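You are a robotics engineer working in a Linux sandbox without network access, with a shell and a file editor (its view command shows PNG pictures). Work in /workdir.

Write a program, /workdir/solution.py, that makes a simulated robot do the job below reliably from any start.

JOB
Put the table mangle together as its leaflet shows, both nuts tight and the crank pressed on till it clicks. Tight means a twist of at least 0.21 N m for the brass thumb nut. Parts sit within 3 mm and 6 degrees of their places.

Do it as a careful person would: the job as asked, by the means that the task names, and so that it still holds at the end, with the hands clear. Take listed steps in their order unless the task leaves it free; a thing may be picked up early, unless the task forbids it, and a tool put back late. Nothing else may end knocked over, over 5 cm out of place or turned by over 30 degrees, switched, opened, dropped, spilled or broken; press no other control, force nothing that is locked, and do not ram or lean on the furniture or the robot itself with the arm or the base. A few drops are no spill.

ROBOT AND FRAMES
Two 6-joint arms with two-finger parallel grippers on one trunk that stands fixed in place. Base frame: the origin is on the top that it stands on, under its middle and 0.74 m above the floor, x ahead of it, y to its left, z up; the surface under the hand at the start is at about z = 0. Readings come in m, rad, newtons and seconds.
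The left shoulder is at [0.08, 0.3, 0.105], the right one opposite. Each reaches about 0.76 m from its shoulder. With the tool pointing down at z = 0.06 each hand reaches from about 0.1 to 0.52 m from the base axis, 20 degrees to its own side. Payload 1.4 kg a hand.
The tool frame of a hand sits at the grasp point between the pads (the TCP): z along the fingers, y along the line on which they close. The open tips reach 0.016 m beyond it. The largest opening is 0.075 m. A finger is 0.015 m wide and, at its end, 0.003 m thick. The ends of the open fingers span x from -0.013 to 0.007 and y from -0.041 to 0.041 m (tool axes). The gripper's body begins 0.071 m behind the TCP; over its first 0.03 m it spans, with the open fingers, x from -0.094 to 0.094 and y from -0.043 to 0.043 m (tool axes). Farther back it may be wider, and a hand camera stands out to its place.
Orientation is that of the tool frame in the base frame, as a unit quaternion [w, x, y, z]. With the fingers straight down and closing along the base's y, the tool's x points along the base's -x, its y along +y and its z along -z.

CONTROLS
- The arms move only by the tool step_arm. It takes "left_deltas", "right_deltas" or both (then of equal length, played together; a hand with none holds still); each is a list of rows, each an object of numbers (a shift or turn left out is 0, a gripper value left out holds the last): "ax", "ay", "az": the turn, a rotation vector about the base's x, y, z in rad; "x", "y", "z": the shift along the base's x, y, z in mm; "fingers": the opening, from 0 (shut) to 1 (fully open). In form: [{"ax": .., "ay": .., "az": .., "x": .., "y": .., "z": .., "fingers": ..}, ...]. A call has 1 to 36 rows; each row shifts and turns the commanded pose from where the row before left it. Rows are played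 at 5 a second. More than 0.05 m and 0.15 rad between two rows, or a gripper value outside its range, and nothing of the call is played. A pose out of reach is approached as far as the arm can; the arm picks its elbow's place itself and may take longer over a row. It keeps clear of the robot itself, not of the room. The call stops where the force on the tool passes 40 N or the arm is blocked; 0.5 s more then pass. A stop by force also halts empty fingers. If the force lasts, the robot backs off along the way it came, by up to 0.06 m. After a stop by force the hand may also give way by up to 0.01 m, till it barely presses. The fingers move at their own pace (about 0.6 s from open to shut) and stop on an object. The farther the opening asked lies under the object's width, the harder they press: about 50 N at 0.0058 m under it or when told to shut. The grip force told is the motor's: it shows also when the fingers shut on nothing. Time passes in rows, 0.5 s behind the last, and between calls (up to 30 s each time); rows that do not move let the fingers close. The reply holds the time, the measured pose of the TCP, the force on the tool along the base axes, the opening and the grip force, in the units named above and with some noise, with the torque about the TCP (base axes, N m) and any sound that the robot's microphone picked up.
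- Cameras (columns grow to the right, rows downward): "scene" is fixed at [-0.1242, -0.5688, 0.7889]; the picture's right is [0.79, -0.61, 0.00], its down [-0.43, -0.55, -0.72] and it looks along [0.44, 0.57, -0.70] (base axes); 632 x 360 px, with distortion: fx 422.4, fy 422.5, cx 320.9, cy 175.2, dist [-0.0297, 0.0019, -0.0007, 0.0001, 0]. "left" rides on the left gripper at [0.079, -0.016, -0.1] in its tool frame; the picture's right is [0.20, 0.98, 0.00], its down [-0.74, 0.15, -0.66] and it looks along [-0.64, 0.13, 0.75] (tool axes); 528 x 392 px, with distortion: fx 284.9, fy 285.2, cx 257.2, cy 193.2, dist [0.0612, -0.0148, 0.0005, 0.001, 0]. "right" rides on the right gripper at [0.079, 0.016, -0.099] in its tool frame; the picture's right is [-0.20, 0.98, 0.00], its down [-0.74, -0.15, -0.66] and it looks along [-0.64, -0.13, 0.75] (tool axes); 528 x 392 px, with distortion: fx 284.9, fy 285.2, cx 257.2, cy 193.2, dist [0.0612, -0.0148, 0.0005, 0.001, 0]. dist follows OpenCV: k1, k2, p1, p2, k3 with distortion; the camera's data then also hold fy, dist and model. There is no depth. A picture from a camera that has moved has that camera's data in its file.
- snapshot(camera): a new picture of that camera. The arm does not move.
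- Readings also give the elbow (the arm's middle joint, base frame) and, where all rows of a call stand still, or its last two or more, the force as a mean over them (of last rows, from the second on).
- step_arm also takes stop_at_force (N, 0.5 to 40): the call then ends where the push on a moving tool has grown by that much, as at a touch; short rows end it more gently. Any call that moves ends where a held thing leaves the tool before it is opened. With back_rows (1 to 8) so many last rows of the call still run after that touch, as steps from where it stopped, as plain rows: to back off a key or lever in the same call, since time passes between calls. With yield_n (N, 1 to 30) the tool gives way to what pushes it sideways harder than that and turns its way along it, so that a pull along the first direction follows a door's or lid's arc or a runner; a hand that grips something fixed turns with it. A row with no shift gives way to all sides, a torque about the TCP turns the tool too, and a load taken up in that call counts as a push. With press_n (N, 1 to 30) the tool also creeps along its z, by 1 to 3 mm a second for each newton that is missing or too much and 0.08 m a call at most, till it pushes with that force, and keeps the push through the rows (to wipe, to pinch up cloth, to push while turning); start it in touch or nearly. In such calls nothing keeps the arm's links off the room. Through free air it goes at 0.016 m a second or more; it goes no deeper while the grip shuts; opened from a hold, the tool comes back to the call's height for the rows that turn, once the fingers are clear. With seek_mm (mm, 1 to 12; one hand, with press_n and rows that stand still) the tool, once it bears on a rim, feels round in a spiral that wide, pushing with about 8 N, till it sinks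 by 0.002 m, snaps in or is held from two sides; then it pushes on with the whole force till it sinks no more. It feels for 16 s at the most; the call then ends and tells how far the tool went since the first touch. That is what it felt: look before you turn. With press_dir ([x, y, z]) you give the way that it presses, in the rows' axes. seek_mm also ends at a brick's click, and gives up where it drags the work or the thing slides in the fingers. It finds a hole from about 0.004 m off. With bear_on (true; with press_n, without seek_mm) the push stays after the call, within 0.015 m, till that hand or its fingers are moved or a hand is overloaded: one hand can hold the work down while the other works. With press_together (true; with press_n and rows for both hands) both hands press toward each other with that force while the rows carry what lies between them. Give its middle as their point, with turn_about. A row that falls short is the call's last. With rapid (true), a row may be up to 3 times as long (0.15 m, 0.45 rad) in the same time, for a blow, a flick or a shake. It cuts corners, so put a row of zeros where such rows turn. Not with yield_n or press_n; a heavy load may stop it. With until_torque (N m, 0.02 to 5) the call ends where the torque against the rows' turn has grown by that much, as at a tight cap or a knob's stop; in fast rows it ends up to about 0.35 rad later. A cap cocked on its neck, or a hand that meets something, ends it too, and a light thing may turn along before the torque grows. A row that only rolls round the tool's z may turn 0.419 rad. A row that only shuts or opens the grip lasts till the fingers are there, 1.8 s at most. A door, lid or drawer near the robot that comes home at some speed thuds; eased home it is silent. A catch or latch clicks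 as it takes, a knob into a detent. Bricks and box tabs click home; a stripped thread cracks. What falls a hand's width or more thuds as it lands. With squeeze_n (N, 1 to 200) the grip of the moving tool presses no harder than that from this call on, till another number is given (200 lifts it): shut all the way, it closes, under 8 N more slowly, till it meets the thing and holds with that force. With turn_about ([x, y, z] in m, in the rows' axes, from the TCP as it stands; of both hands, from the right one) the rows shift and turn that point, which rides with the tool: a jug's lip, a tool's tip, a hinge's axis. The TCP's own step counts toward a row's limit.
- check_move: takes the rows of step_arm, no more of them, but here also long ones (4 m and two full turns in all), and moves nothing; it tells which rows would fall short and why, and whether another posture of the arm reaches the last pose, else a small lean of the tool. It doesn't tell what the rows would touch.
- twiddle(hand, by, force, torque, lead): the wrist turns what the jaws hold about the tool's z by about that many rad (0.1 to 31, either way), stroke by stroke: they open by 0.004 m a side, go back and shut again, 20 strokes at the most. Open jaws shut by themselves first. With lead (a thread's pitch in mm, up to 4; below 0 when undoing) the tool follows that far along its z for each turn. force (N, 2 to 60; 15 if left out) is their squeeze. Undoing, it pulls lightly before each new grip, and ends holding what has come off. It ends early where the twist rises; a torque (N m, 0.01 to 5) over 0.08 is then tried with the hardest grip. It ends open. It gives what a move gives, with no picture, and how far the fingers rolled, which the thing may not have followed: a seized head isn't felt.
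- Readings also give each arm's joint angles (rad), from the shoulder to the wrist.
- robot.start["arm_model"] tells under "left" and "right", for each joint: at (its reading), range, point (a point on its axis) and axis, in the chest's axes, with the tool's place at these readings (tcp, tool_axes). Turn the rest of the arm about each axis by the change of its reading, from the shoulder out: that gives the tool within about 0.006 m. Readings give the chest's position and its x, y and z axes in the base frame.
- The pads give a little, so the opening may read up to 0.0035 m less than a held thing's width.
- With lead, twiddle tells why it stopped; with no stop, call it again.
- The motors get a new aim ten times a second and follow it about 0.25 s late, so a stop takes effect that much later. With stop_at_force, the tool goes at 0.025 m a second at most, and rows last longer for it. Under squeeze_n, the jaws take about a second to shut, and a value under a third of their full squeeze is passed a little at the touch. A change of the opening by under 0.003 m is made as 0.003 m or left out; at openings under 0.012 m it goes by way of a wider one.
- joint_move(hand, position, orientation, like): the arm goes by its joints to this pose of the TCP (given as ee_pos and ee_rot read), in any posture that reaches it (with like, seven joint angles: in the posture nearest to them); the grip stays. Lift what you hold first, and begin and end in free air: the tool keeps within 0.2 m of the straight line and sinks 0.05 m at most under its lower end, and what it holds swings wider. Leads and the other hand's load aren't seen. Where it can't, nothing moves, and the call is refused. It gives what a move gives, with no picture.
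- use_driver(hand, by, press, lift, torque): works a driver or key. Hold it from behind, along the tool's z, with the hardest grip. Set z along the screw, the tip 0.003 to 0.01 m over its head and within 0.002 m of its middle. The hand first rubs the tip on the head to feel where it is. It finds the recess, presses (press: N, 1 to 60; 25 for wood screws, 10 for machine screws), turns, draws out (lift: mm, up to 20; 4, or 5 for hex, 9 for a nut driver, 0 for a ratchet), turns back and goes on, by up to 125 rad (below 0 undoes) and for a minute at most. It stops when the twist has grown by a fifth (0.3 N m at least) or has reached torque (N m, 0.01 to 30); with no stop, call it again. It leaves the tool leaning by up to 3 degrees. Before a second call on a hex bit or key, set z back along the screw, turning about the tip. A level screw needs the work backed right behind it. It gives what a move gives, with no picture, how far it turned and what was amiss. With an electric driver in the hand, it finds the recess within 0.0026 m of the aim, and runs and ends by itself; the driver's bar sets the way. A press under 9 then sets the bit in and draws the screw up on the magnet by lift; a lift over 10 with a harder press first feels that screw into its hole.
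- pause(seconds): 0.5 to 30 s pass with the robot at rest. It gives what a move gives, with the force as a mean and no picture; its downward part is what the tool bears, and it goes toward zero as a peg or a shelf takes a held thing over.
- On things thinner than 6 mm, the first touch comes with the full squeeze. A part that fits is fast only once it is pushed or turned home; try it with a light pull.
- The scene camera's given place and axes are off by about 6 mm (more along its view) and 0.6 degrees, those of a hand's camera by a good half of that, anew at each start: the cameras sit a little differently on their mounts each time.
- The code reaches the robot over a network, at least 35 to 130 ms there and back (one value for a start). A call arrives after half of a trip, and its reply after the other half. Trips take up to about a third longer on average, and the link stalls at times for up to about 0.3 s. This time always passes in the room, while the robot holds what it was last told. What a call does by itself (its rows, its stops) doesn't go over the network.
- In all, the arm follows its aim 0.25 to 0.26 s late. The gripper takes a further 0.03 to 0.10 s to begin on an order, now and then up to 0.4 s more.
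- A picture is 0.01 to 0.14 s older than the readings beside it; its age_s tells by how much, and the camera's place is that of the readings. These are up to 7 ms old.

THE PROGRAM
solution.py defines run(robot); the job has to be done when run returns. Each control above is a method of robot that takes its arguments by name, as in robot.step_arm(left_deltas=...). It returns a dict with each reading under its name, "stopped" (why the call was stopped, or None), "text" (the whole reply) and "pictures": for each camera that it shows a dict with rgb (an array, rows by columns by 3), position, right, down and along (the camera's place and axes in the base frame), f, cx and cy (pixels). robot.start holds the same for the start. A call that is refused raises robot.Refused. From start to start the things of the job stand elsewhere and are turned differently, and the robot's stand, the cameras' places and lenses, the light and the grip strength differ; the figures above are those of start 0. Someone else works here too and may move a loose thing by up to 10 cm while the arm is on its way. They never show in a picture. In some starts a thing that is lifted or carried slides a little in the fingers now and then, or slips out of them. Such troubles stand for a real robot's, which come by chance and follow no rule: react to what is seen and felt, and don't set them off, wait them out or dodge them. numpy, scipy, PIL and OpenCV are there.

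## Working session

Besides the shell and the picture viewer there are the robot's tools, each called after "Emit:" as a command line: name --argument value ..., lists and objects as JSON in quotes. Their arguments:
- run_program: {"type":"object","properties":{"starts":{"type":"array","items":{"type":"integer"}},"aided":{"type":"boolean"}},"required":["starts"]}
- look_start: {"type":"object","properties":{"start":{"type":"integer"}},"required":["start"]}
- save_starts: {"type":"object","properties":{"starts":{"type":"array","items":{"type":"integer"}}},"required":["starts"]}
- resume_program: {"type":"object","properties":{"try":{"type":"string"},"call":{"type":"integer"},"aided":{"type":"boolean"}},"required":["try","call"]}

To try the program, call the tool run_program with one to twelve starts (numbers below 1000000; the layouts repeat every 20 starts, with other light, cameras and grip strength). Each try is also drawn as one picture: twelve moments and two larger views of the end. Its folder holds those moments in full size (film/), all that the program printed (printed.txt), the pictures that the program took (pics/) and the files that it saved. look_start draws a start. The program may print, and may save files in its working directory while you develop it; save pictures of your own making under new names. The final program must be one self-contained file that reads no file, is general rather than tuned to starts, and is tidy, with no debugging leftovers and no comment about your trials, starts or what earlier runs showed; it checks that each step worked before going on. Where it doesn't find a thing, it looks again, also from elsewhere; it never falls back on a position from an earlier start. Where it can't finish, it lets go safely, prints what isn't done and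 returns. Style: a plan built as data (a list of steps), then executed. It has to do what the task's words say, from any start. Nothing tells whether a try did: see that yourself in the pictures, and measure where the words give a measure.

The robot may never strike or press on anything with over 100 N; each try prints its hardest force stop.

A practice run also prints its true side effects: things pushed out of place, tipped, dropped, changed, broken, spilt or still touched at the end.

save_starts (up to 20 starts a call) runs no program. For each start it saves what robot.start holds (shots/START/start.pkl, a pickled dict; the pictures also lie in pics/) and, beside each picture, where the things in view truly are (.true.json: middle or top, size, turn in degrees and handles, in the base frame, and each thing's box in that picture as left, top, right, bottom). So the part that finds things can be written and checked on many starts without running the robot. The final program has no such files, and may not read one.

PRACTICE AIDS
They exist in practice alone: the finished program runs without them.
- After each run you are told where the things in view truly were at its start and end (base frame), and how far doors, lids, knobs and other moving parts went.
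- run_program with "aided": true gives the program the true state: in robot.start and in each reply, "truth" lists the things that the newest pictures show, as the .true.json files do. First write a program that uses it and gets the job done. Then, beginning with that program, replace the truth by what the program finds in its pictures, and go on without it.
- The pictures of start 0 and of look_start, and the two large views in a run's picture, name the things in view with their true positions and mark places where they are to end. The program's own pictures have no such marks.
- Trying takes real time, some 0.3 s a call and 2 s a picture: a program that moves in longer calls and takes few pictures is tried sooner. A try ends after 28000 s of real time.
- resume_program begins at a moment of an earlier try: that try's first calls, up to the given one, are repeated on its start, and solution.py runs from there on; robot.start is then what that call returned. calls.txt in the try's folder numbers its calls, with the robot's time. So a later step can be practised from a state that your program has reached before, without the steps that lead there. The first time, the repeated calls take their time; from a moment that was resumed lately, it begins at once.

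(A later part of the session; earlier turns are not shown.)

Emit:
run_program --starts '[101,103,107,109,110,112,113,114,115,116,117,118]'

```text
start 101: the program ran to its end; ended at 1179 s after 698 calls; force stops 0; side effects: none; picture: runs/025_start101/film.png
truly, at the start (base frame, m): mangle frame middle [0.453, -0.021, 0.091], turned -90.0 degrees; bronze bearing middle [0.248, -0.354, 0.016], turned -90.0 degrees; pressure block middle [0.306, -0.354, 0.023], turned -90.0 degrees; coil spring middle [0.36, -0.354, 0.017], turned -90.0 degrees; pressure block middle [0.306, -0.426, 0.023], turned -90.0 degrees; coil spring middle [0.36, -0.426, 0.017], turned -90.0 degrees; wooden roller middle [0.219, -0.065, 0.032], turned 14.0 degrees; rubber roller middle [0.295, -0.057, 0.032], turned 14.0 degrees; feed board middle [0.362, 0.282, 0.015], turned -3.0 degrees; feed board middle [0.357, 0.202, 0.015], turned -3.0 degrees; top beam middle [0.367, 0.373, 0.02], turned -3.0 degrees; brass thumb nut middle [0.412, -0.354, 0.012], turned -90.0 degrees; brass thumb nut middle [0.412, -0.426, 0.012], turned -90.0 degrees; mangle crank middle [0.48, -0.39, 0.015], turned -1.0 degrees; long parts tray middle [0.362, 0.292, 0.006], turned -93.0 degrees; small parts tray middle [0.37, -0.39, 0.006], turned -90.0 degrees
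truly, at the end (base frame, m): mangle frame middle [0.453, -0.021, 0.091], turned -90.0 degrees; pressure block middle [0.454, 0.103, 0.121], turned 90.0 degrees; coil spring middle [0.453, 0.103, 0.141], turned 19.0 degrees; wooden roller middle [0.452, -0.02, 0.058], turned 0.0 degrees; rubber roller middle [0.454, -0.033, 0.102], turned 0.0 degrees; feed board middle [0.362, 0.282, 0.015], turned -3.0 degrees; feed board middle [0.357, 0.202, 0.015], turned -3.0 degrees; top beam middle [0.452, -0.021, 0.174], turned -90.0 degrees; brass thumb nut middle [0.475, -0.145, 0.179], turned -69.0 degrees; brass thumb nut middle [0.431, 0.103, 0.179], turned -30.0 degrees; mangle crank middle [0.478, -0.39, 0.015], turned -1.0 degrees
frame 2/0.1
#650 tighten the right nut: the arm did not get where it was sent
#655 tighten the right nut: the arm did not get where it was sent
#660 tighten the right nut: the arm did not get where it was sent
#665 tighten the right nut: the arm did not get where it was sent
#670 tighten the right nut: the arm did not get where it was sent
#675 tighten the right nut: the arm did not get where it was sent
#680 tighten the right nut: the arm did not get where it was sent
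#685 tighten the right nut: the arm did not get where it was sent
#690 tighten the right nut: the arm did not get where it was sent
#695 tighten the right nut: the arm did not get where it was sent
FAILED tighten the right nut

start 103: the program ran to its end; ended at 2249 s after 1239 calls; force stops 0; side effects: none; picture: runs/025_start103/film.png
truly, at the start (base frame, m): mangle frame middle [0.402, 0.251, 0.091], turned -95.0 degrees; bronze bearing middle [0.064, -0.136, 0.012], turned -105.0 degrees; pressure block middle [0.264, -0.017, 0.023], turned -89.0 degrees; coil spring middle [0.318, -0.017, 0.017], turned -89.0 degrees; bronze bearing middle [0.185, -0.204, 0.012], turned 97.0 degrees; pressure block middle [0.265, -0.089, 0.023], turned -89.0 degrees; coil spring middle [0.319, -0.089, 0.017], turned -89.0 degrees; wooden roller middle [0.186, 0.233, 0.032], turned -2.0 degrees; rubber roller middle [0.262, 0.22, 0.032], turned -2.0 degrees; feed board middle [0.281, 0.56, 0.015], turned -4.0 degrees; feed board middle [0.276, 0.48, 0.015], turned -4.0 degrees; top beam middle [0.287, 0.652, 0.02], turned -4.0 degrees; brass thumb nut middle [0.371, -0.088, 0.012], turned -89.0 degrees; mangle crank middle [0.438, -0.051, 0.015], turned 0.0 degrees; yellow t-shirt middle [0.333, -0.301, 0.032], its own corners (two of the hem, then the upper outer ends) [[0.254, -0.305, 0.001], [0.326, -0.297, 0.001], [0.382, -0.399, 0.001], [0.278, -0.224, 0.001]], the middle of its top edge [0.417, -0.323, 0.005], 21% lying open; roller rest middle [0.225, 0.232, 0.018], turned -92.0 degrees
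truly, at the end (base frame, m): mangle frame middle [0.402, 0.251, 0.091], turned -95.0 degrees; bronze bearing middle [0.413, 0.375, 0.046], turned 85.0 degrees; pressure block middle [0.392, 0.128, 0.121], turned -95.0 degrees; pressure block middle [0.412, 0.375, 0.121], turned -95.0 degrees; coil spring middle [0.409, 0.375, 0.14], turned -32.0 degrees; wooden roller middle [0.401, 0.252, 0.058], turned -5.0 degrees; rubber roller middle [0.401, 0.242, 0.102], turned -5.0 degrees; feed board middle [0.453, 0.246, 0.077], turned 85.0 degrees; feed board middle [0.35, 0.255, 0.077], turned -95.0 degrees; top beam middle [0.401, 0.25, 0.171], turned -95.0 degrees; brass thumb nut middle [0.39, 0.376, 0.173], turned -40.0 degrees; mangle crank middle [0.39, 0.069, 0.071], turned -5.0 degrees
frame 2/0.0; MISSING bearing; nut 71/0
#1001 fit the rear feed board: stopped in row 7 (left hand): the held thing left the tool; the commanded pose is now the measured one
#1128 fit the crank: stopped in row 6 (right hand): the held thing left the tool; the commanded pose is now the measured one
DONE

start 107: the program ran to its end; ended at 1818 s after 577 calls; force stops 0; side effects: none; picture: runs/025_start107/film.png
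truly, at the start (base frame, m): mangle frame middle [0.444, 0.204, 0.091], turned -85.0 degrees; bronze bearing middle [0.145, -0.227, 0.012], turned -163.0 degrees; pressure block middle [0.318, -0.098, 0.023], turned -87.0 degrees; coil spring middle [0.372, -0.095, 0.017], turned -87.0 degrees; bronze bearing middle [0.123, -0.177, 0.012], turned 146.0 degrees; pressure block middle [0.321, -0.17, 0.023], turned -87.0 degrees; coil spring middle [0.375, -0.167, 0.017], turned -87.0 degrees; wooden roller middle [0.228, 0.205, 0.032], turned -1.0 degrees; rubber roller middle [0.303, 0.192, 0.032], turned -1.0 degrees; feed board middle [0.368, 0.567, 0.015], turned 1.0 degrees; feed board middle [0.369, 0.487, 0.015], turned 1.0 degrees; top beam middle [0.366, 0.659, 0.02], turned 1.0 degrees; brass thumb nut middle [0.424, -0.093, 0.012], turned -87.0 degrees; brass thumb nut middle [0.427, -0.165, 0.012], turned -87.0 degrees; mangle crank middle [0.494, -0.126, 0.015], turned 2.0 degrees; yellow t-shirt middle [0.383, -0.351, 0.032], its own corners (two of the hem, then the upper outer ends) [[0.304, -0.355, 0.001], [0.376, -0.347, 0.001], [0.432, -0.449, 0.001], [0.328, -0.274, 0.001]], the middle of its top edge [0.467, -0.373, 0.005], 21% lying open
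truly, at the end (base frame, m): mangle frame middle [0.444, 0.204, 0.091], turned -85.0 degrees; pressure block middle [0.454, 0.08, 0.121], turned -85.0 degrees; coil spring middle [0.372, -0.095, 0.017], turned -87.0 degrees; pressure block middle [0.321, -0.17, 0.023], turned -87.0 degrees; coil spring middle [0.375, -0.167, 0.017], turned -87.0 degrees; wooden roller middle [0.444, 0.204, 0.058], turned 5.0 degrees; rubber roller middle [0.446, 0.195, 0.102], turned 5.0 degrees; feed board middle [0.372, 0.578, 0.015], turned 3.0 degrees; feed board middle [0.376, 0.498, 0.015], turned 3.0 degrees; top beam middle [0.366, 0.649, 0.02], turned -4.0 degrees; brass thumb nut middle [0.424, -0.093, 0.012], turned -87.0 degrees; brass thumb nut middle [0.427, -0.165, 0.012], turned -87.0 degrees; mangle crank middle [0.494, -0.126, 0.015], turned 2.0 degrees
frame 2/0.0; MISSING pressure block; spring 20/90; spring 8/0
#353 fit the left pressure block: the pressure block is not to be found
#383 fit the left pressure block: no way to bring the pressure block to its place
#389 fit the left pressure block: no way to bring the pressure block to its place
#397 fit the left pressure block: no way to bring the pressure block to its place
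#446 fit the left pressure block: the fingers did not close on the pressure block as they should
#504 fit the left pressure block: no way to bring the pressure block to its place
#527 fit the left pressure block: no way to bring the pressure block to its place
#533 fit the left pressure block: no way to bring the pressure block to its place
#561 fit the left pressure block: no way to bring the pressure block to its place
#576 fit the left pressure block: no way to bring the pressure block to its place
FAILED fit the left pressure block

start 109: the program ran to its end; ended at 1965 s after 1163 calls; force stops 0; side effects: none; picture: runs/025_start109/film.png
truly, at the start (base frame, m): mangle frame middle [0.452, 0.024, 0.091], turned -87.0 degrees; bronze bearing middle [0.225, -0.352, 0.016], turned 129.0 degrees; pressure block middle [0.286, -0.313, 0.023], turned -86.0 degrees; coil spring middle [0.34, -0.309, 0.017], turned -86.0 degrees; bronze bearing middle [0.127, -0.43, 0.012], turned -131.0 degrees; pressure block middle [0.291, -0.385, 0.023], turned -86.0 degrees; coil spring middle [0.344, -0.381, 0.017], turned -86.0 degrees; wooden roller middle [0.211, 0.005, 0.032], turned 13.0 degrees; rubber roller middle [0.288, 0.011, 0.032], turned 13.0 degrees; feed board middle [0.301, 0.352, 0.015], turned 5.0 degrees; feed board middle [0.309, 0.272, 0.015], turned 5.0 degrees; top beam middle [0.293, 0.444, 0.02], turned 5.0 degrees; brass thumb nut middle [0.392, -0.306, 0.012], turned -86.0 degrees; brass thumb nut middle [0.396, -0.378, 0.012], turned -86.0 degrees; mangle crank middle [0.462, -0.337, 0.015], turned 3.0 degrees; small parts tray middle [0.352, -0.345, 0.006], turned -86.0 degrees
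truly, at the end (base frame, m): mangle frame middle [0.452, 0.024, 0.091], turned -87.0 degrees; bronze bearing middle [0.445, 0.148, 0.046], turned 93.0 degrees; pressure block middle [0.445, 0.148, 0.121], turned 93.0 degrees; coil spring middle [0.447, 0.148, 0.141], turned 53.0 degrees; wooden roller middle [0.451, 0.025, 0.058], turned 3.0 degrees; rubber roller middle [0.453, 0.015, 0.102], turned 3.0 degrees; feed board middle [0.503, 0.027, 0.077], turned 93.0 degrees; feed board middle [0.4, 0.021, 0.077], turned -87.0 degrees; top beam middle [0.451, 0.025, 0.171], turned -87.0 degrees; brass thumb nut middle [0.481, -0.099, 0.173], turned -83.0 degrees; brass thumb nut middle [0.422, 0.146, 0.173], turned 7.0 degrees; mangle crank middle [0.464, -0.158, 0.071], turned 3.0 degrees
frame 2/0.2
#998 fit the rear feed board: the fingers do not get round the feed board
DONE

start 110: the program ran to its end; ended at 2754 s after 1478 calls; force stops 0; side effects: none; picture: runs/025_start110/film.png
truly, at the start (base frame, m): mangle frame middle [0.445, 0.026, 0.091], turned -88.0 degrees; bronze bearing middle [0.258, -0.288, 0.016], turned 41.0 degrees; pressure block middle [0.306, -0.304, 0.023], turned -90.0 degrees; coil spring middle [0.36, -0.304, 0.017], turned -90.0 degrees; pressure block middle [0.306, -0.376, 0.023], turned -90.0 degrees; coil spring middle [0.36, -0.376, 0.017], turned -90.0 degrees; wooden roller middle [0.211, -0.024, 0.032], turned -7.0 degrees; rubber roller middle [0.285, -0.044, 0.032], turned -7.0 degrees; feed board middle [0.413, 0.317, 0.015], turned -2.0 degrees; feed board middle [0.37, 0.25, 0.015], turned 0.0 degrees; top beam middle [0.37, 0.422, 0.02], turned 0.0 degrees; brass thumb nut middle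 [0.412, -0.304, 0.012], turned -90.0 degrees; brass thumb nut middle [0.412, -0.376, 0.012], turned -90.0 degrees; mangle crank middle [0.48, -0.34, 0.015], turned -1.0 degrees; long parts tray middle [0.37, 0.34, 0.006], turned -90.0 degrees; small parts tray middle [0.37, -0.34, 0.006], turned -90.0 degrees
truly, at the end (base frame, m): mangle frame middle [0.445, 0.026, 0.091], turned -88.0 degrees; pressure block middle [0.45, -0.098, 0.121], turned -88.0 degrees; coil spring middle [0.45, -0.098, 0.141], turned -61.0 degrees; bronze bearing middle [0.439, 0.15, 0.046], turned -88.0 degrees; pressure block middle [0.439, 0.15, 0.121], turned 92.0 degrees; coil spring middle [0.437, 0.15, 0.14], turned 19.0 degrees; wooden roller middle [0.444, 0.026, 0.058], turned 2.0 degrees; rubber roller middle [0.446, 0.017, 0.102], turned 2.0 degrees; feed board middle [0.497, 0.027, 0.077], turned 92.0 degrees; feed board middle [0.392, 0.023, 0.077], turned -88.0 degrees; top beam middle [0.444, 0.026, 0.171], turned -88.0 degrees; brass thumb nut middle [0.472, -0.098, 0.173], turned -63.0 degrees; brass thumb nut middle [0.417, 0.149, 0.173], turned 10.0 degrees; mangle crank middle [0.454, -0.156, 0.071], turned 2.0 degrees
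frame 0/0.2; bearing 162/67
#703 fit the left nut: the nut has slipped out
#721 fit the left nut: the nut does not sit in its place
#747 fit the left nut: no way to bring the nut to its place
#773 fit the left nut: the nut has slipped out
#792 fit the left nut: the nut does not sit in its place
#807 fit the left nut: the nut is not where it was
#1265 fit the rear feed board: there is something under the feed board
DONE

start 112: the program ran to its end; ended at 1115 s after 429 calls; force stops 0; side effects: none; picture: runs/025_start112/film.png
truly, at the start (base frame, m): mangle frame middle [0.45, 0.03, 0.091], turned -91.0 degrees; bronze bearing middle [0.262, -0.356, 0.016], turned -136.0 degrees; pressure block middle [0.317, -0.284, 0.023], turned -88.0 degrees; coil spring middle [0.371, -0.282, 0.017], turned -88.0 degrees; pressure block middle [0.32, -0.356, 0.023], turned -88.0 degrees; coil spring middle [0.374, -0.354, 0.017], turned -88.0 degrees; wooden roller middle [0.228, 0.005, 0.032], turned 3.0 degrees; rubber roller middle [0.304, -0.002, 0.032], turned 3.0 degrees; feed board middle [0.316, 0.325, 0.015], turned -2.0 degrees; feed board middle [0.313, 0.245, 0.015], turned -2.0 degrees; top beam middle [0.32, 0.417, 0.02], turned -2.0 degrees; brass thumb nut middle [0.423, -0.28, 0.012], turned -88.0 degrees; brass thumb nut middle [0.426, -0.352, 0.012], turned -88.0 degrees; mangle crank middle [0.493, -0.313, 0.015], turned 1.0 degrees; small parts tray middle [0.383, -0.318, 0.006], turned -88.0 degrees; long parts tray middle [0.317, 0.335, 0.006], turned -92.0 degrees
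truly, at the end (base frame, m): mangle frame middle [0.45, 0.03, 0.091], turned -91.0 degrees; pressure block middle [0.317, -0.284, 0.023], turned -88.0 degrees; coil spring middle [0.371, -0.282, 0.017], turned -88.0 degrees; pressure block middle [0.45, -0.095, 0.121], turned -91.0 degrees; coil spring middle [0.374, -0.354, 0.017], turned -88.0 degrees; rubber roller middle [0.451, 0.018, 0.102], turned -1.0 degrees; feed board middle [0.316, 0.325, 0.015], turned -2.0 degrees; feed board middle [0.313, 0.245, 0.015], turned -2.0 degrees; top beam middle [0.32, 0.417, 0.02], turned -2.0 degrees; brass thumb nut middle [0.423, -0.28, 0.012], turned -88.0 degrees; brass thumb nut middle [0.426, -0.352, 0.012], turned -88.0 degrees; mangle crank middle [0.493, -0.313, 0.015], turned 1.0 degrees
frame 2/0.7; bearing 165/48; pressure block 503/4
#338 fit the left pressure block: no way to bring the pressure block to its place
#345 fit the left pressure block: no way to bring the pressure block to its place
#361 fit the left pressure block: no way to bring the pressure block to its place
#368 fit the left pressure block: no way to bring the pressure block to its place
#385 fit the left pressure block: no way to bring the pressure block to its place
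#399 fit the left pressure block: no way to bring the pressure block to its place
#407 fit the left pressure block: no way to bring the pressure block to its place
#414 fit the left pressure block: no way to bring the pressure block to its place
#420 fit the left pressure block: no way to bring the pressure block to its place
#428 fit the left pressure block: no way to bring the pressure block to its place
FAILED fit the left pressure block

start 113: the program ran to its end; ended at 805 s after 443 calls; force stops 0; side effects: mangle frame is still touched; mangle block1 is still touched; picture: runs/025_start113/film.png
truly, at the start (base frame, m): mangle frame middle [0.45, -0.048, 0.091], turned -97.0 degrees; bronze bearing middle [0.235, -0.357, 0.016], turned 83.0 degrees; pressure block middle [0.285, -0.336, 0.023], turned -90.0 degrees; coil spring middle [0.339, -0.336, 0.017], turned -90.0 degrees; pressure block middle [0.285, -0.408, 0.023], turned -90.0 degrees; coil spring middle [0.339, -0.408, 0.017], turned -90.0 degrees; wooden roller middle [0.219, -0.086, 0.032], turned 5.0 degrees; rubber roller middle [0.296, -0.09, 0.032], turned 5.0 degrees; feed board middle [0.327, 0.297, 0.015], turned -6.0 degrees; feed board middle [0.319, 0.218, 0.015], turned -6.0 degrees; top beam middle [0.336, 0.389, 0.02], turned -6.0 degrees; brass thumb nut middle [0.391, -0.336, 0.012], turned -90.0 degrees; brass thumb nut middle [0.391, -0.408, 0.012], turned -90.0 degrees; mangle crank middle [0.459, -0.372, 0.015], turned -1.0 degrees; long parts tray middle [0.328, 0.307, 0.006], turned -96.0 degrees; small parts tray middle [0.349, -0.372, 0.006], turned -90.0 degrees
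truly, at the end (base frame, m): mangle frame middle [0.45, -0.048, 0.091], turned -97.0 degrees; coil spring middle [0.339, -0.336, 0.017], turned -90.0 degrees; pressure block middle [0.459, 0.067, 0.156], turned 87.0 degrees; coil spring middle [0.339, -0.408, 0.017], turned -90.0 degrees; wooden roller middle [0.449, -0.049, 0.058], turned -7.0 degrees; rubber roller middle [0.45, -0.059, 0.102], turned -7.0 degrees; feed board middle [0.327, 0.297, 0.015], turned -6.0 degrees; feed board middle [0.319, 0.218, 0.015], turned -6.0 degrees; top beam middle [0.336, 0.389, 0.02], turned -6.0 degrees; brass thumb nut middle [0.391, -0.408, 0.012], turned -90.0 degrees; mangle leaflet middle [0.643, 0.338, 0.133], turned -90.0 degrees; roller rest middle [0.257, -0.083, 0.018], turned -85.0 degrees; long parts tray middle [0.328, 0.307, 0.006], turned -96.0 degrees
frame 2/0.3; bearing 7/0; pressure block 15/90
#352 fit the left pressure block: there is something under the pressure block
#406 fit the left pressure block: the pressure block does not go in
#437 fit the left pressure block: the pressure block does not go in
#439 fit the left pressure block: no room to put the pressure block down
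#440 fit the left pressure block: no room to put the pressure block down
#441 fit the left pressure block: no room to put the pressure block down
#442 fit the left pressure block: no room to put the pressure block down
#443 fit the left pressure block: no room to put the pressure block down
#443 fit the left pressure block: no room to put the pressure block down
#443 fit the left pressure block: no room to put the pressure block down
FAILED fit the left pressure block
#443 withdraw: no room to put the pressure block down
#443 withdraw: no room to put the pressure block down
#443 withdraw: no room to put the pressure block down
#443 withdraw: no room to put the pressure block down
#443 withdraw: no room to put the pressure block down
#443 withdraw: no room to put the pressure block down
#443 withdraw: no room to put the pressure block down
#443 withdraw: no room to put the pressure block down
#443 withdraw: no room to put the pressure block down
#443 withdraw: no room to put the pressure block down

start 114: the program ran to its end; ended at 2050 s after 1298 calls; force stops 0; side effects: none; picture: runs/025_start114/film.png
truly, at the start (base frame, m): mangle frame middle [0.433, 0.121, 0.091], turned -89.0 degrees; bronze bearing middle [0.154, -0.305, 0.012], turned 151.0 degrees; pressure block middle [0.318, -0.187, 0.023], turned -91.0 degrees; coil spring middle [0.372, -0.188, 0.017], turned -91.0 degrees; bronze bearing middle [0.258, -0.258, 0.016], turned -91.0 degrees; pressure block middle [0.316, -0.259, 0.023], turned -91.0 degrees; coil spring middle [0.37, -0.26, 0.017], turned -91.0 degrees; wooden roller middle [0.224, 0.07, 0.032], turned 0.0 degrees; rubber roller middle [0.3, 0.058, 0.032], turned 0.0 degrees; feed board middle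 [0.333, 0.447, 0.015], turned 3.0 degrees; feed board middle [0.337, 0.367, 0.015], turned 3.0 degrees; top beam middle [0.329, 0.539, 0.02], turned 3.0 degrees; brass thumb nut middle [0.423, -0.19, 0.012], turned -91.0 degrees; brass thumb nut middle [0.422, -0.262, 0.012], turned -91.0 degrees; mangle crank middle [0.491, -0.227, 0.015], turned -2.0 degrees; small parts tray middle [0.381, -0.225, 0.006], turned -91.0 degrees
truly, at the end (base frame, m): mangle frame middle [0.433, 0.121, 0.091], turned -89.0 degrees; bronze bearing middle [0.432, 0.246, 0.046], turned -89.0 degrees; pressure block middle [0.435, -0.003, 0.12], turned -89.0 degrees; pressure block middle [0.433, 0.246, 0.121], turned 91.0 degrees; coil spring middle [0.435, 0.246, 0.14], turned 0.0 degrees; wooden roller middle [0.434, 0.121, 0.058], turned 1.0 degrees; rubber roller middle [0.433, 0.112, 0.102], turned 1.0 degrees; feed board middle [0.485, 0.122, 0.077], turned 90.0 degrees; feed board middle [0.381, 0.121, 0.077], turned -89.0 degrees; top beam middle [0.433, 0.122, 0.171], turned -90.0 degrees; brass thumb nut middle [0.457, -0.003, 0.173], turned -95.0 degrees; brass thumb nut middle [0.41, 0.245, 0.173], turned -16.0 degrees; mangle crank middle [0.437, -0.061, 0.071], turned 1.0 degrees
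frame 1/0.8; bearing 6/1; bearing 7/0; pressure block 20/90; nut 7/0; nut 6/0; crank 9/1
#505 fit the right spring: the spring does not go in
DONE

start 115: the program ran to its end; ended at 2059 s after 1192 calls; force stops 0; side effects: none; picture: runs/025_start115/film.png
truly, at the start (base frame, m): mangle frame middle [0.45, 0.12, 0.091], turned -97.0 degrees; bronze bearing middle [0.148, -0.294, 0.012], turned -33.0 degrees; pressure block middle [0.331, -0.193, 0.023], turned -78.0 degrees; coil spring middle [0.384, -0.182, 0.017], turned -78.0 degrees; bronze bearing middle [0.207, -0.362, 0.012], turned -97.0 degrees; pressure block middle [0.347, -0.264, 0.023], turned -78.0 degrees; coil spring middle [0.399, -0.252, 0.017], turned -78.0 degrees; wooden roller middle [0.211, 0.09, 0.032], turned -3.0 degrees; rubber roller middle [0.286, 0.074, 0.032], turned -3.0 degrees; feed board middle [0.352, 0.428, 0.015], turned -1.0 degrees; feed board middle [0.35, 0.348, 0.015], turned -1.0 degrees; top beam middle [0.353, 0.52, 0.02], turned -1.0 degrees; brass thumb nut middle [0.435, -0.171, 0.012], turned -78.0 degrees; brass thumb nut middle [0.45, -0.241, 0.012], turned -78.0 degrees; mangle crank middle [0.509, -0.191, 0.015], turned 11.0 degrees; small parts tray middle [0.402, -0.215, 0.006], turned -78.0 degrees
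truly, at the end (base frame, m): mangle frame middle [0.45, 0.12, 0.091], turned -97.0 degrees; bronze bearing middle [0.464, 0.243, 0.046], turned 83.0 degrees; pressure block middle [0.463, 0.244, 0.121], turned 83.0 degrees; coil spring middle [0.462, 0.244, 0.14], turned 1.0 degrees; wooden roller middle [0.449, 0.122, 0.058], turned -7.0 degrees; rubber roller middle [0.449, 0.111, 0.102], turned -7.0 degrees; feed board middle [0.5, 0.114, 0.077], turned 83.0 degrees; feed board middle [0.397, 0.126, 0.077], turned -97.0 degrees; top beam middle [0.449, 0.121, 0.171], turned -97.0 degrees; brass thumb nut middle [0.458, -0.006, 0.173], turned -85.0 degrees; brass thumb nut middle [0.441, 0.245, 0.173], turned -28.0 degrees
frame 0/0.4
DONE

start 116: the program ran to its end; ended at 2101 s after 1199 calls; force stops 0; side effects: none; picture: runs/025_start116/film.png
truly, at the start (base frame, m): mangle frame middle [0.453, 0.054, 0.091], turned -82.0 degrees; bronze bearing middle [0.254, -0.359, 0.016], turned -172.0 degrees; pressure block middle [0.295, -0.248, 0.023], turned -82.0 degrees; coil spring middle [0.349, -0.241, 0.017], turned -82.0 degrees; bronze bearing middle [0.235, -0.294, 0.016], turned 108.0 degrees; pressure block middle [0.305, -0.32, 0.023], turned -82.0 degrees; coil spring middle [0.358, -0.312, 0.017], turned -82.0 degrees; wooden roller middle [0.23, 0.05, 0.032], turned 0.0 degrees; rubber roller middle [0.306, 0.038, 0.032], turned 0.0 degrees; feed board middle [0.343, 0.388, 0.015], turned 7.0 degrees; feed board middle [0.353, 0.309, 0.015], turned 7.0 degrees; top beam middle [0.331, 0.479, 0.02], turned 7.0 degrees; brass thumb nut middle [0.4, -0.234, 0.012], turned -82.0 degrees; brass thumb nut middle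 [0.41, -0.305, 0.012], turned -82.0 degrees; mangle crank middle [0.473, -0.26, 0.015], turned 7.0 degrees; small parts tray middle [0.364, -0.276, 0.006], turned -82.0 degrees
truly, at the end (base frame, m): mangle frame middle [0.453, 0.054, 0.091], turned -82.0 degrees; bronze bearing middle [0.436, 0.177, 0.046], turned 98.0 degrees; pressure block middle [0.437, 0.178, 0.121], turned 98.0 degrees; coil spring middle [0.437, 0.178, 0.141], turned 34.0 degrees; wooden roller middle [0.452, 0.056, 0.058], turned 8.0 degrees; rubber roller middle [0.455, 0.045, 0.102], turned 8.0 degrees; feed board middle [0.401, 0.047, 0.077], turned -82.0 degrees; feed board middle [0.504, 0.062, 0.077], turned 98.0 degrees; top beam middle [0.452, 0.055, 0.171], turned -82.0 degrees; brass thumb nut middle [0.493, -0.065, 0.173], turned -82.0 degrees; brass thumb nut middle [0.414, 0.174, 0.173], turned -10.0 degrees
frame 1/0.1; spring 33/90; MISSING feed board
#113 fit the right bearing: there is something under the bearing
DONE

start 117: the program ran to its end; ended at 1969 s after 1260 calls; force stops 0; side effects: none; picture: runs/025_start117/film.png
truly, at the start (base frame, m): mangle frame middle [0.453, -0.023, 0.091], turned -95.0 degrees; bronze bearing middle [0.129, -0.425, 0.012], turned -10.0 degrees; pressure block middle [0.308, -0.285, 0.023], turned -97.0 degrees; coil spring middle [0.361, -0.291, 0.017], turned -97.0 degrees; bronze bearing middle [0.26, -0.297, 0.016], turned -173.0 degrees; pressure block middle [0.299, -0.356, 0.023], turned -97.0 degrees; coil spring middle [0.353, -0.363, 0.017], turned -97.0 degrees; wooden roller middle [0.215, 0.019, 0.032], turned -1.0 degrees; rubber roller middle [0.291, 0.006, 0.032], turned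 -1.0 degrees; feed board middle [0.364, 0.329, 0.015], turned -1.0 degrees; feed board middle [0.363, 0.249, 0.015], turned -1.0 degrees; top beam middle [0.366, 0.421, 0.02], turned -1.0 degrees; brass thumb nut middle [0.413, -0.297, 0.012], turned -97.0 degrees; brass thumb nut middle [0.405, -0.369, 0.012], turned -97.0 degrees; mangle crank middle [0.477, -0.341, 0.015], turned -8.0 degrees; small parts tray middle [0.367, -0.328, 0.006], turned -97.0 degrees
truly, at the end (base frame, m): mangle frame middle [0.453, -0.023, 0.091], turned -95.0 degrees; bronze bearing middle [0.465, 0.101, 0.046], turned -95.0 degrees; pressure block middle [0.441, -0.146, 0.12], turned -95.0 degrees; pressure block middle [0.464, 0.101, 0.121], turned 85.0 degrees; coil spring middle [0.462, 0.101, 0.14], turned 12.0 degrees; wooden roller middle [0.452, -0.021, 0.058], turned -5.0 degrees; rubber roller middle [0.452, -0.032, 0.102], turned -5.0 degrees; feed board middle [0.504, -0.028, 0.077], turned 84.0 degrees; feed board middle [0.401, -0.018, 0.077], turned -96.0 degrees; top beam middle [0.453, -0.022, 0.171], turned -95.0 degrees; brass thumb nut middle [0.463, -0.148, 0.173], turned -98.0 degrees; brass thumb nut middle [0.442, 0.103, 0.173], turned -67.0 degrees; mangle crank middle [0.435, -0.204, 0.071], turned 173.0 degrees
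frame 0/0.6; feed board 8/0
#513 fit the left spring: a pose is out of the arm's reach
DONE

start 118: the program ran to its end; ended at 2120 s after 1231 calls; force stops 0; side effects: none; picture: runs/025_start118/film.png
truly, at the start (base frame, m): mangle frame middle [0.392, -0.015, 0.091], turned -87.0 degrees; bronze bearing middle [0.204, -0.362, 0.016], turned -90.0 degrees; pressure block middle [0.262, -0.362, 0.023], turned -90.0 degrees; coil spring middle [0.316, -0.362, 0.017], turned -90.0 degrees; pressure block middle [0.262, -0.434, 0.023], turned -90.0 degrees; coil spring middle [0.316, -0.434, 0.017], turned -90.0 degrees; wooden roller middle [0.166, -0.025, 0.032], turned -2.0 degrees; rubber roller middle [0.241, -0.039, 0.032], turned -2.0 degrees; feed board middle [0.276, 0.314, 0.015], turned -4.0 degrees; feed board middle [0.294, 0.233, 0.015], turned 0.0 degrees; top beam middle [0.295, 0.405, 0.02], turned 0.0 degrees; brass thumb nut middle [0.368, -0.362, 0.012], turned -90.0 degrees; brass thumb nut middle [0.368, -0.434, 0.012], turned -90.0 degrees; mangle crank middle [0.436, -0.397, 0.015], turned -1.0 degrees; long parts tray middle [0.295, 0.323, 0.006], turned -90.0 degrees; small parts tray middle [0.326, -0.398, 0.006], turned -90.0 degrees
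truly, at the end (base frame, m): mangle frame middle [0.392, -0.015, 0.091], turned -87.0 degrees; pressure block middle [0.399, -0.138, 0.121], turned -87.0 degrees; bronze bearing middle [0.384, 0.109, 0.046], turned 93.0 degrees; pressure block middle [0.384, 0.109, 0.121], turned -86.0 degrees; coil spring middle [0.383, 0.11, 0.141], turned 26.0 degrees; wooden roller middle [0.391, -0.015, 0.058], turned 3.0 degrees; rubber roller middle [0.393, -0.024, 0.102], turned 3.0 degrees; feed board middle [0.443, -0.012, 0.077], turned 93.0 degrees; feed board middle [0.34, -0.018, 0.077], turned -87.0 degrees; top beam middle [0.393, -0.014, 0.171], turned -87.0 degrees; brass thumb nut middle [0.422, -0.138, 0.173], turned -81.0 degrees; brass thumb nut middle [0.362, 0.107, 0.173], turned -94.0 degrees; mangle crank middle [0.405, -0.197, 0.071], turned 4.0 degrees
frame 2/0.4; bearing 6/1; pressure block 12/0; top beam 6/1
#132 fit the left bearing: stopped in row 9 (right hand): the held thing left the tool; the commanded pose is now the measured one
#469 fit the top beam: stopped in row 9 (left hand): the held thing left the tool; the commanded pose is now the measured one
#589 fit the left nut: stopped in row 6 (right hand): the held thing left the tool; the commanded pose is now the measured one
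#610 fit the left nut: stopped in row 6 (right hand): the held thing left the tool; the commanded pose is now the measured one
#1032 fit the rear feed board: the feed board is not where it was
DONE
```

```bash
cd /workdir; ls; ls runs | tail -15; wc -l src/*
```

```text
__pycache__
dev
pics
runs
shots
solution.py
src
start0
v
024_start5
024_start6
024_start8
025_start101
025_start103
025_start107
025_start109
025_start110
025_start112
025_start113
025_start114
025_start115
025_start116
025_start117
025_start118
   297 src/10_geometry.py
    89 src/20_models.py
   247 src/30_vision.py
    45 src/35_table.py
   116 src/40_arm.py
   228 src/50_belief.py
   171 src/60_planning.py
   267 src/65_grasping.py
   226 src/70_robot.py
   382 src/75_finding.py
   384 src/80_handling.py
   160 src/85_fastening.py
    65 src/90_plan.py
  2677 total
```

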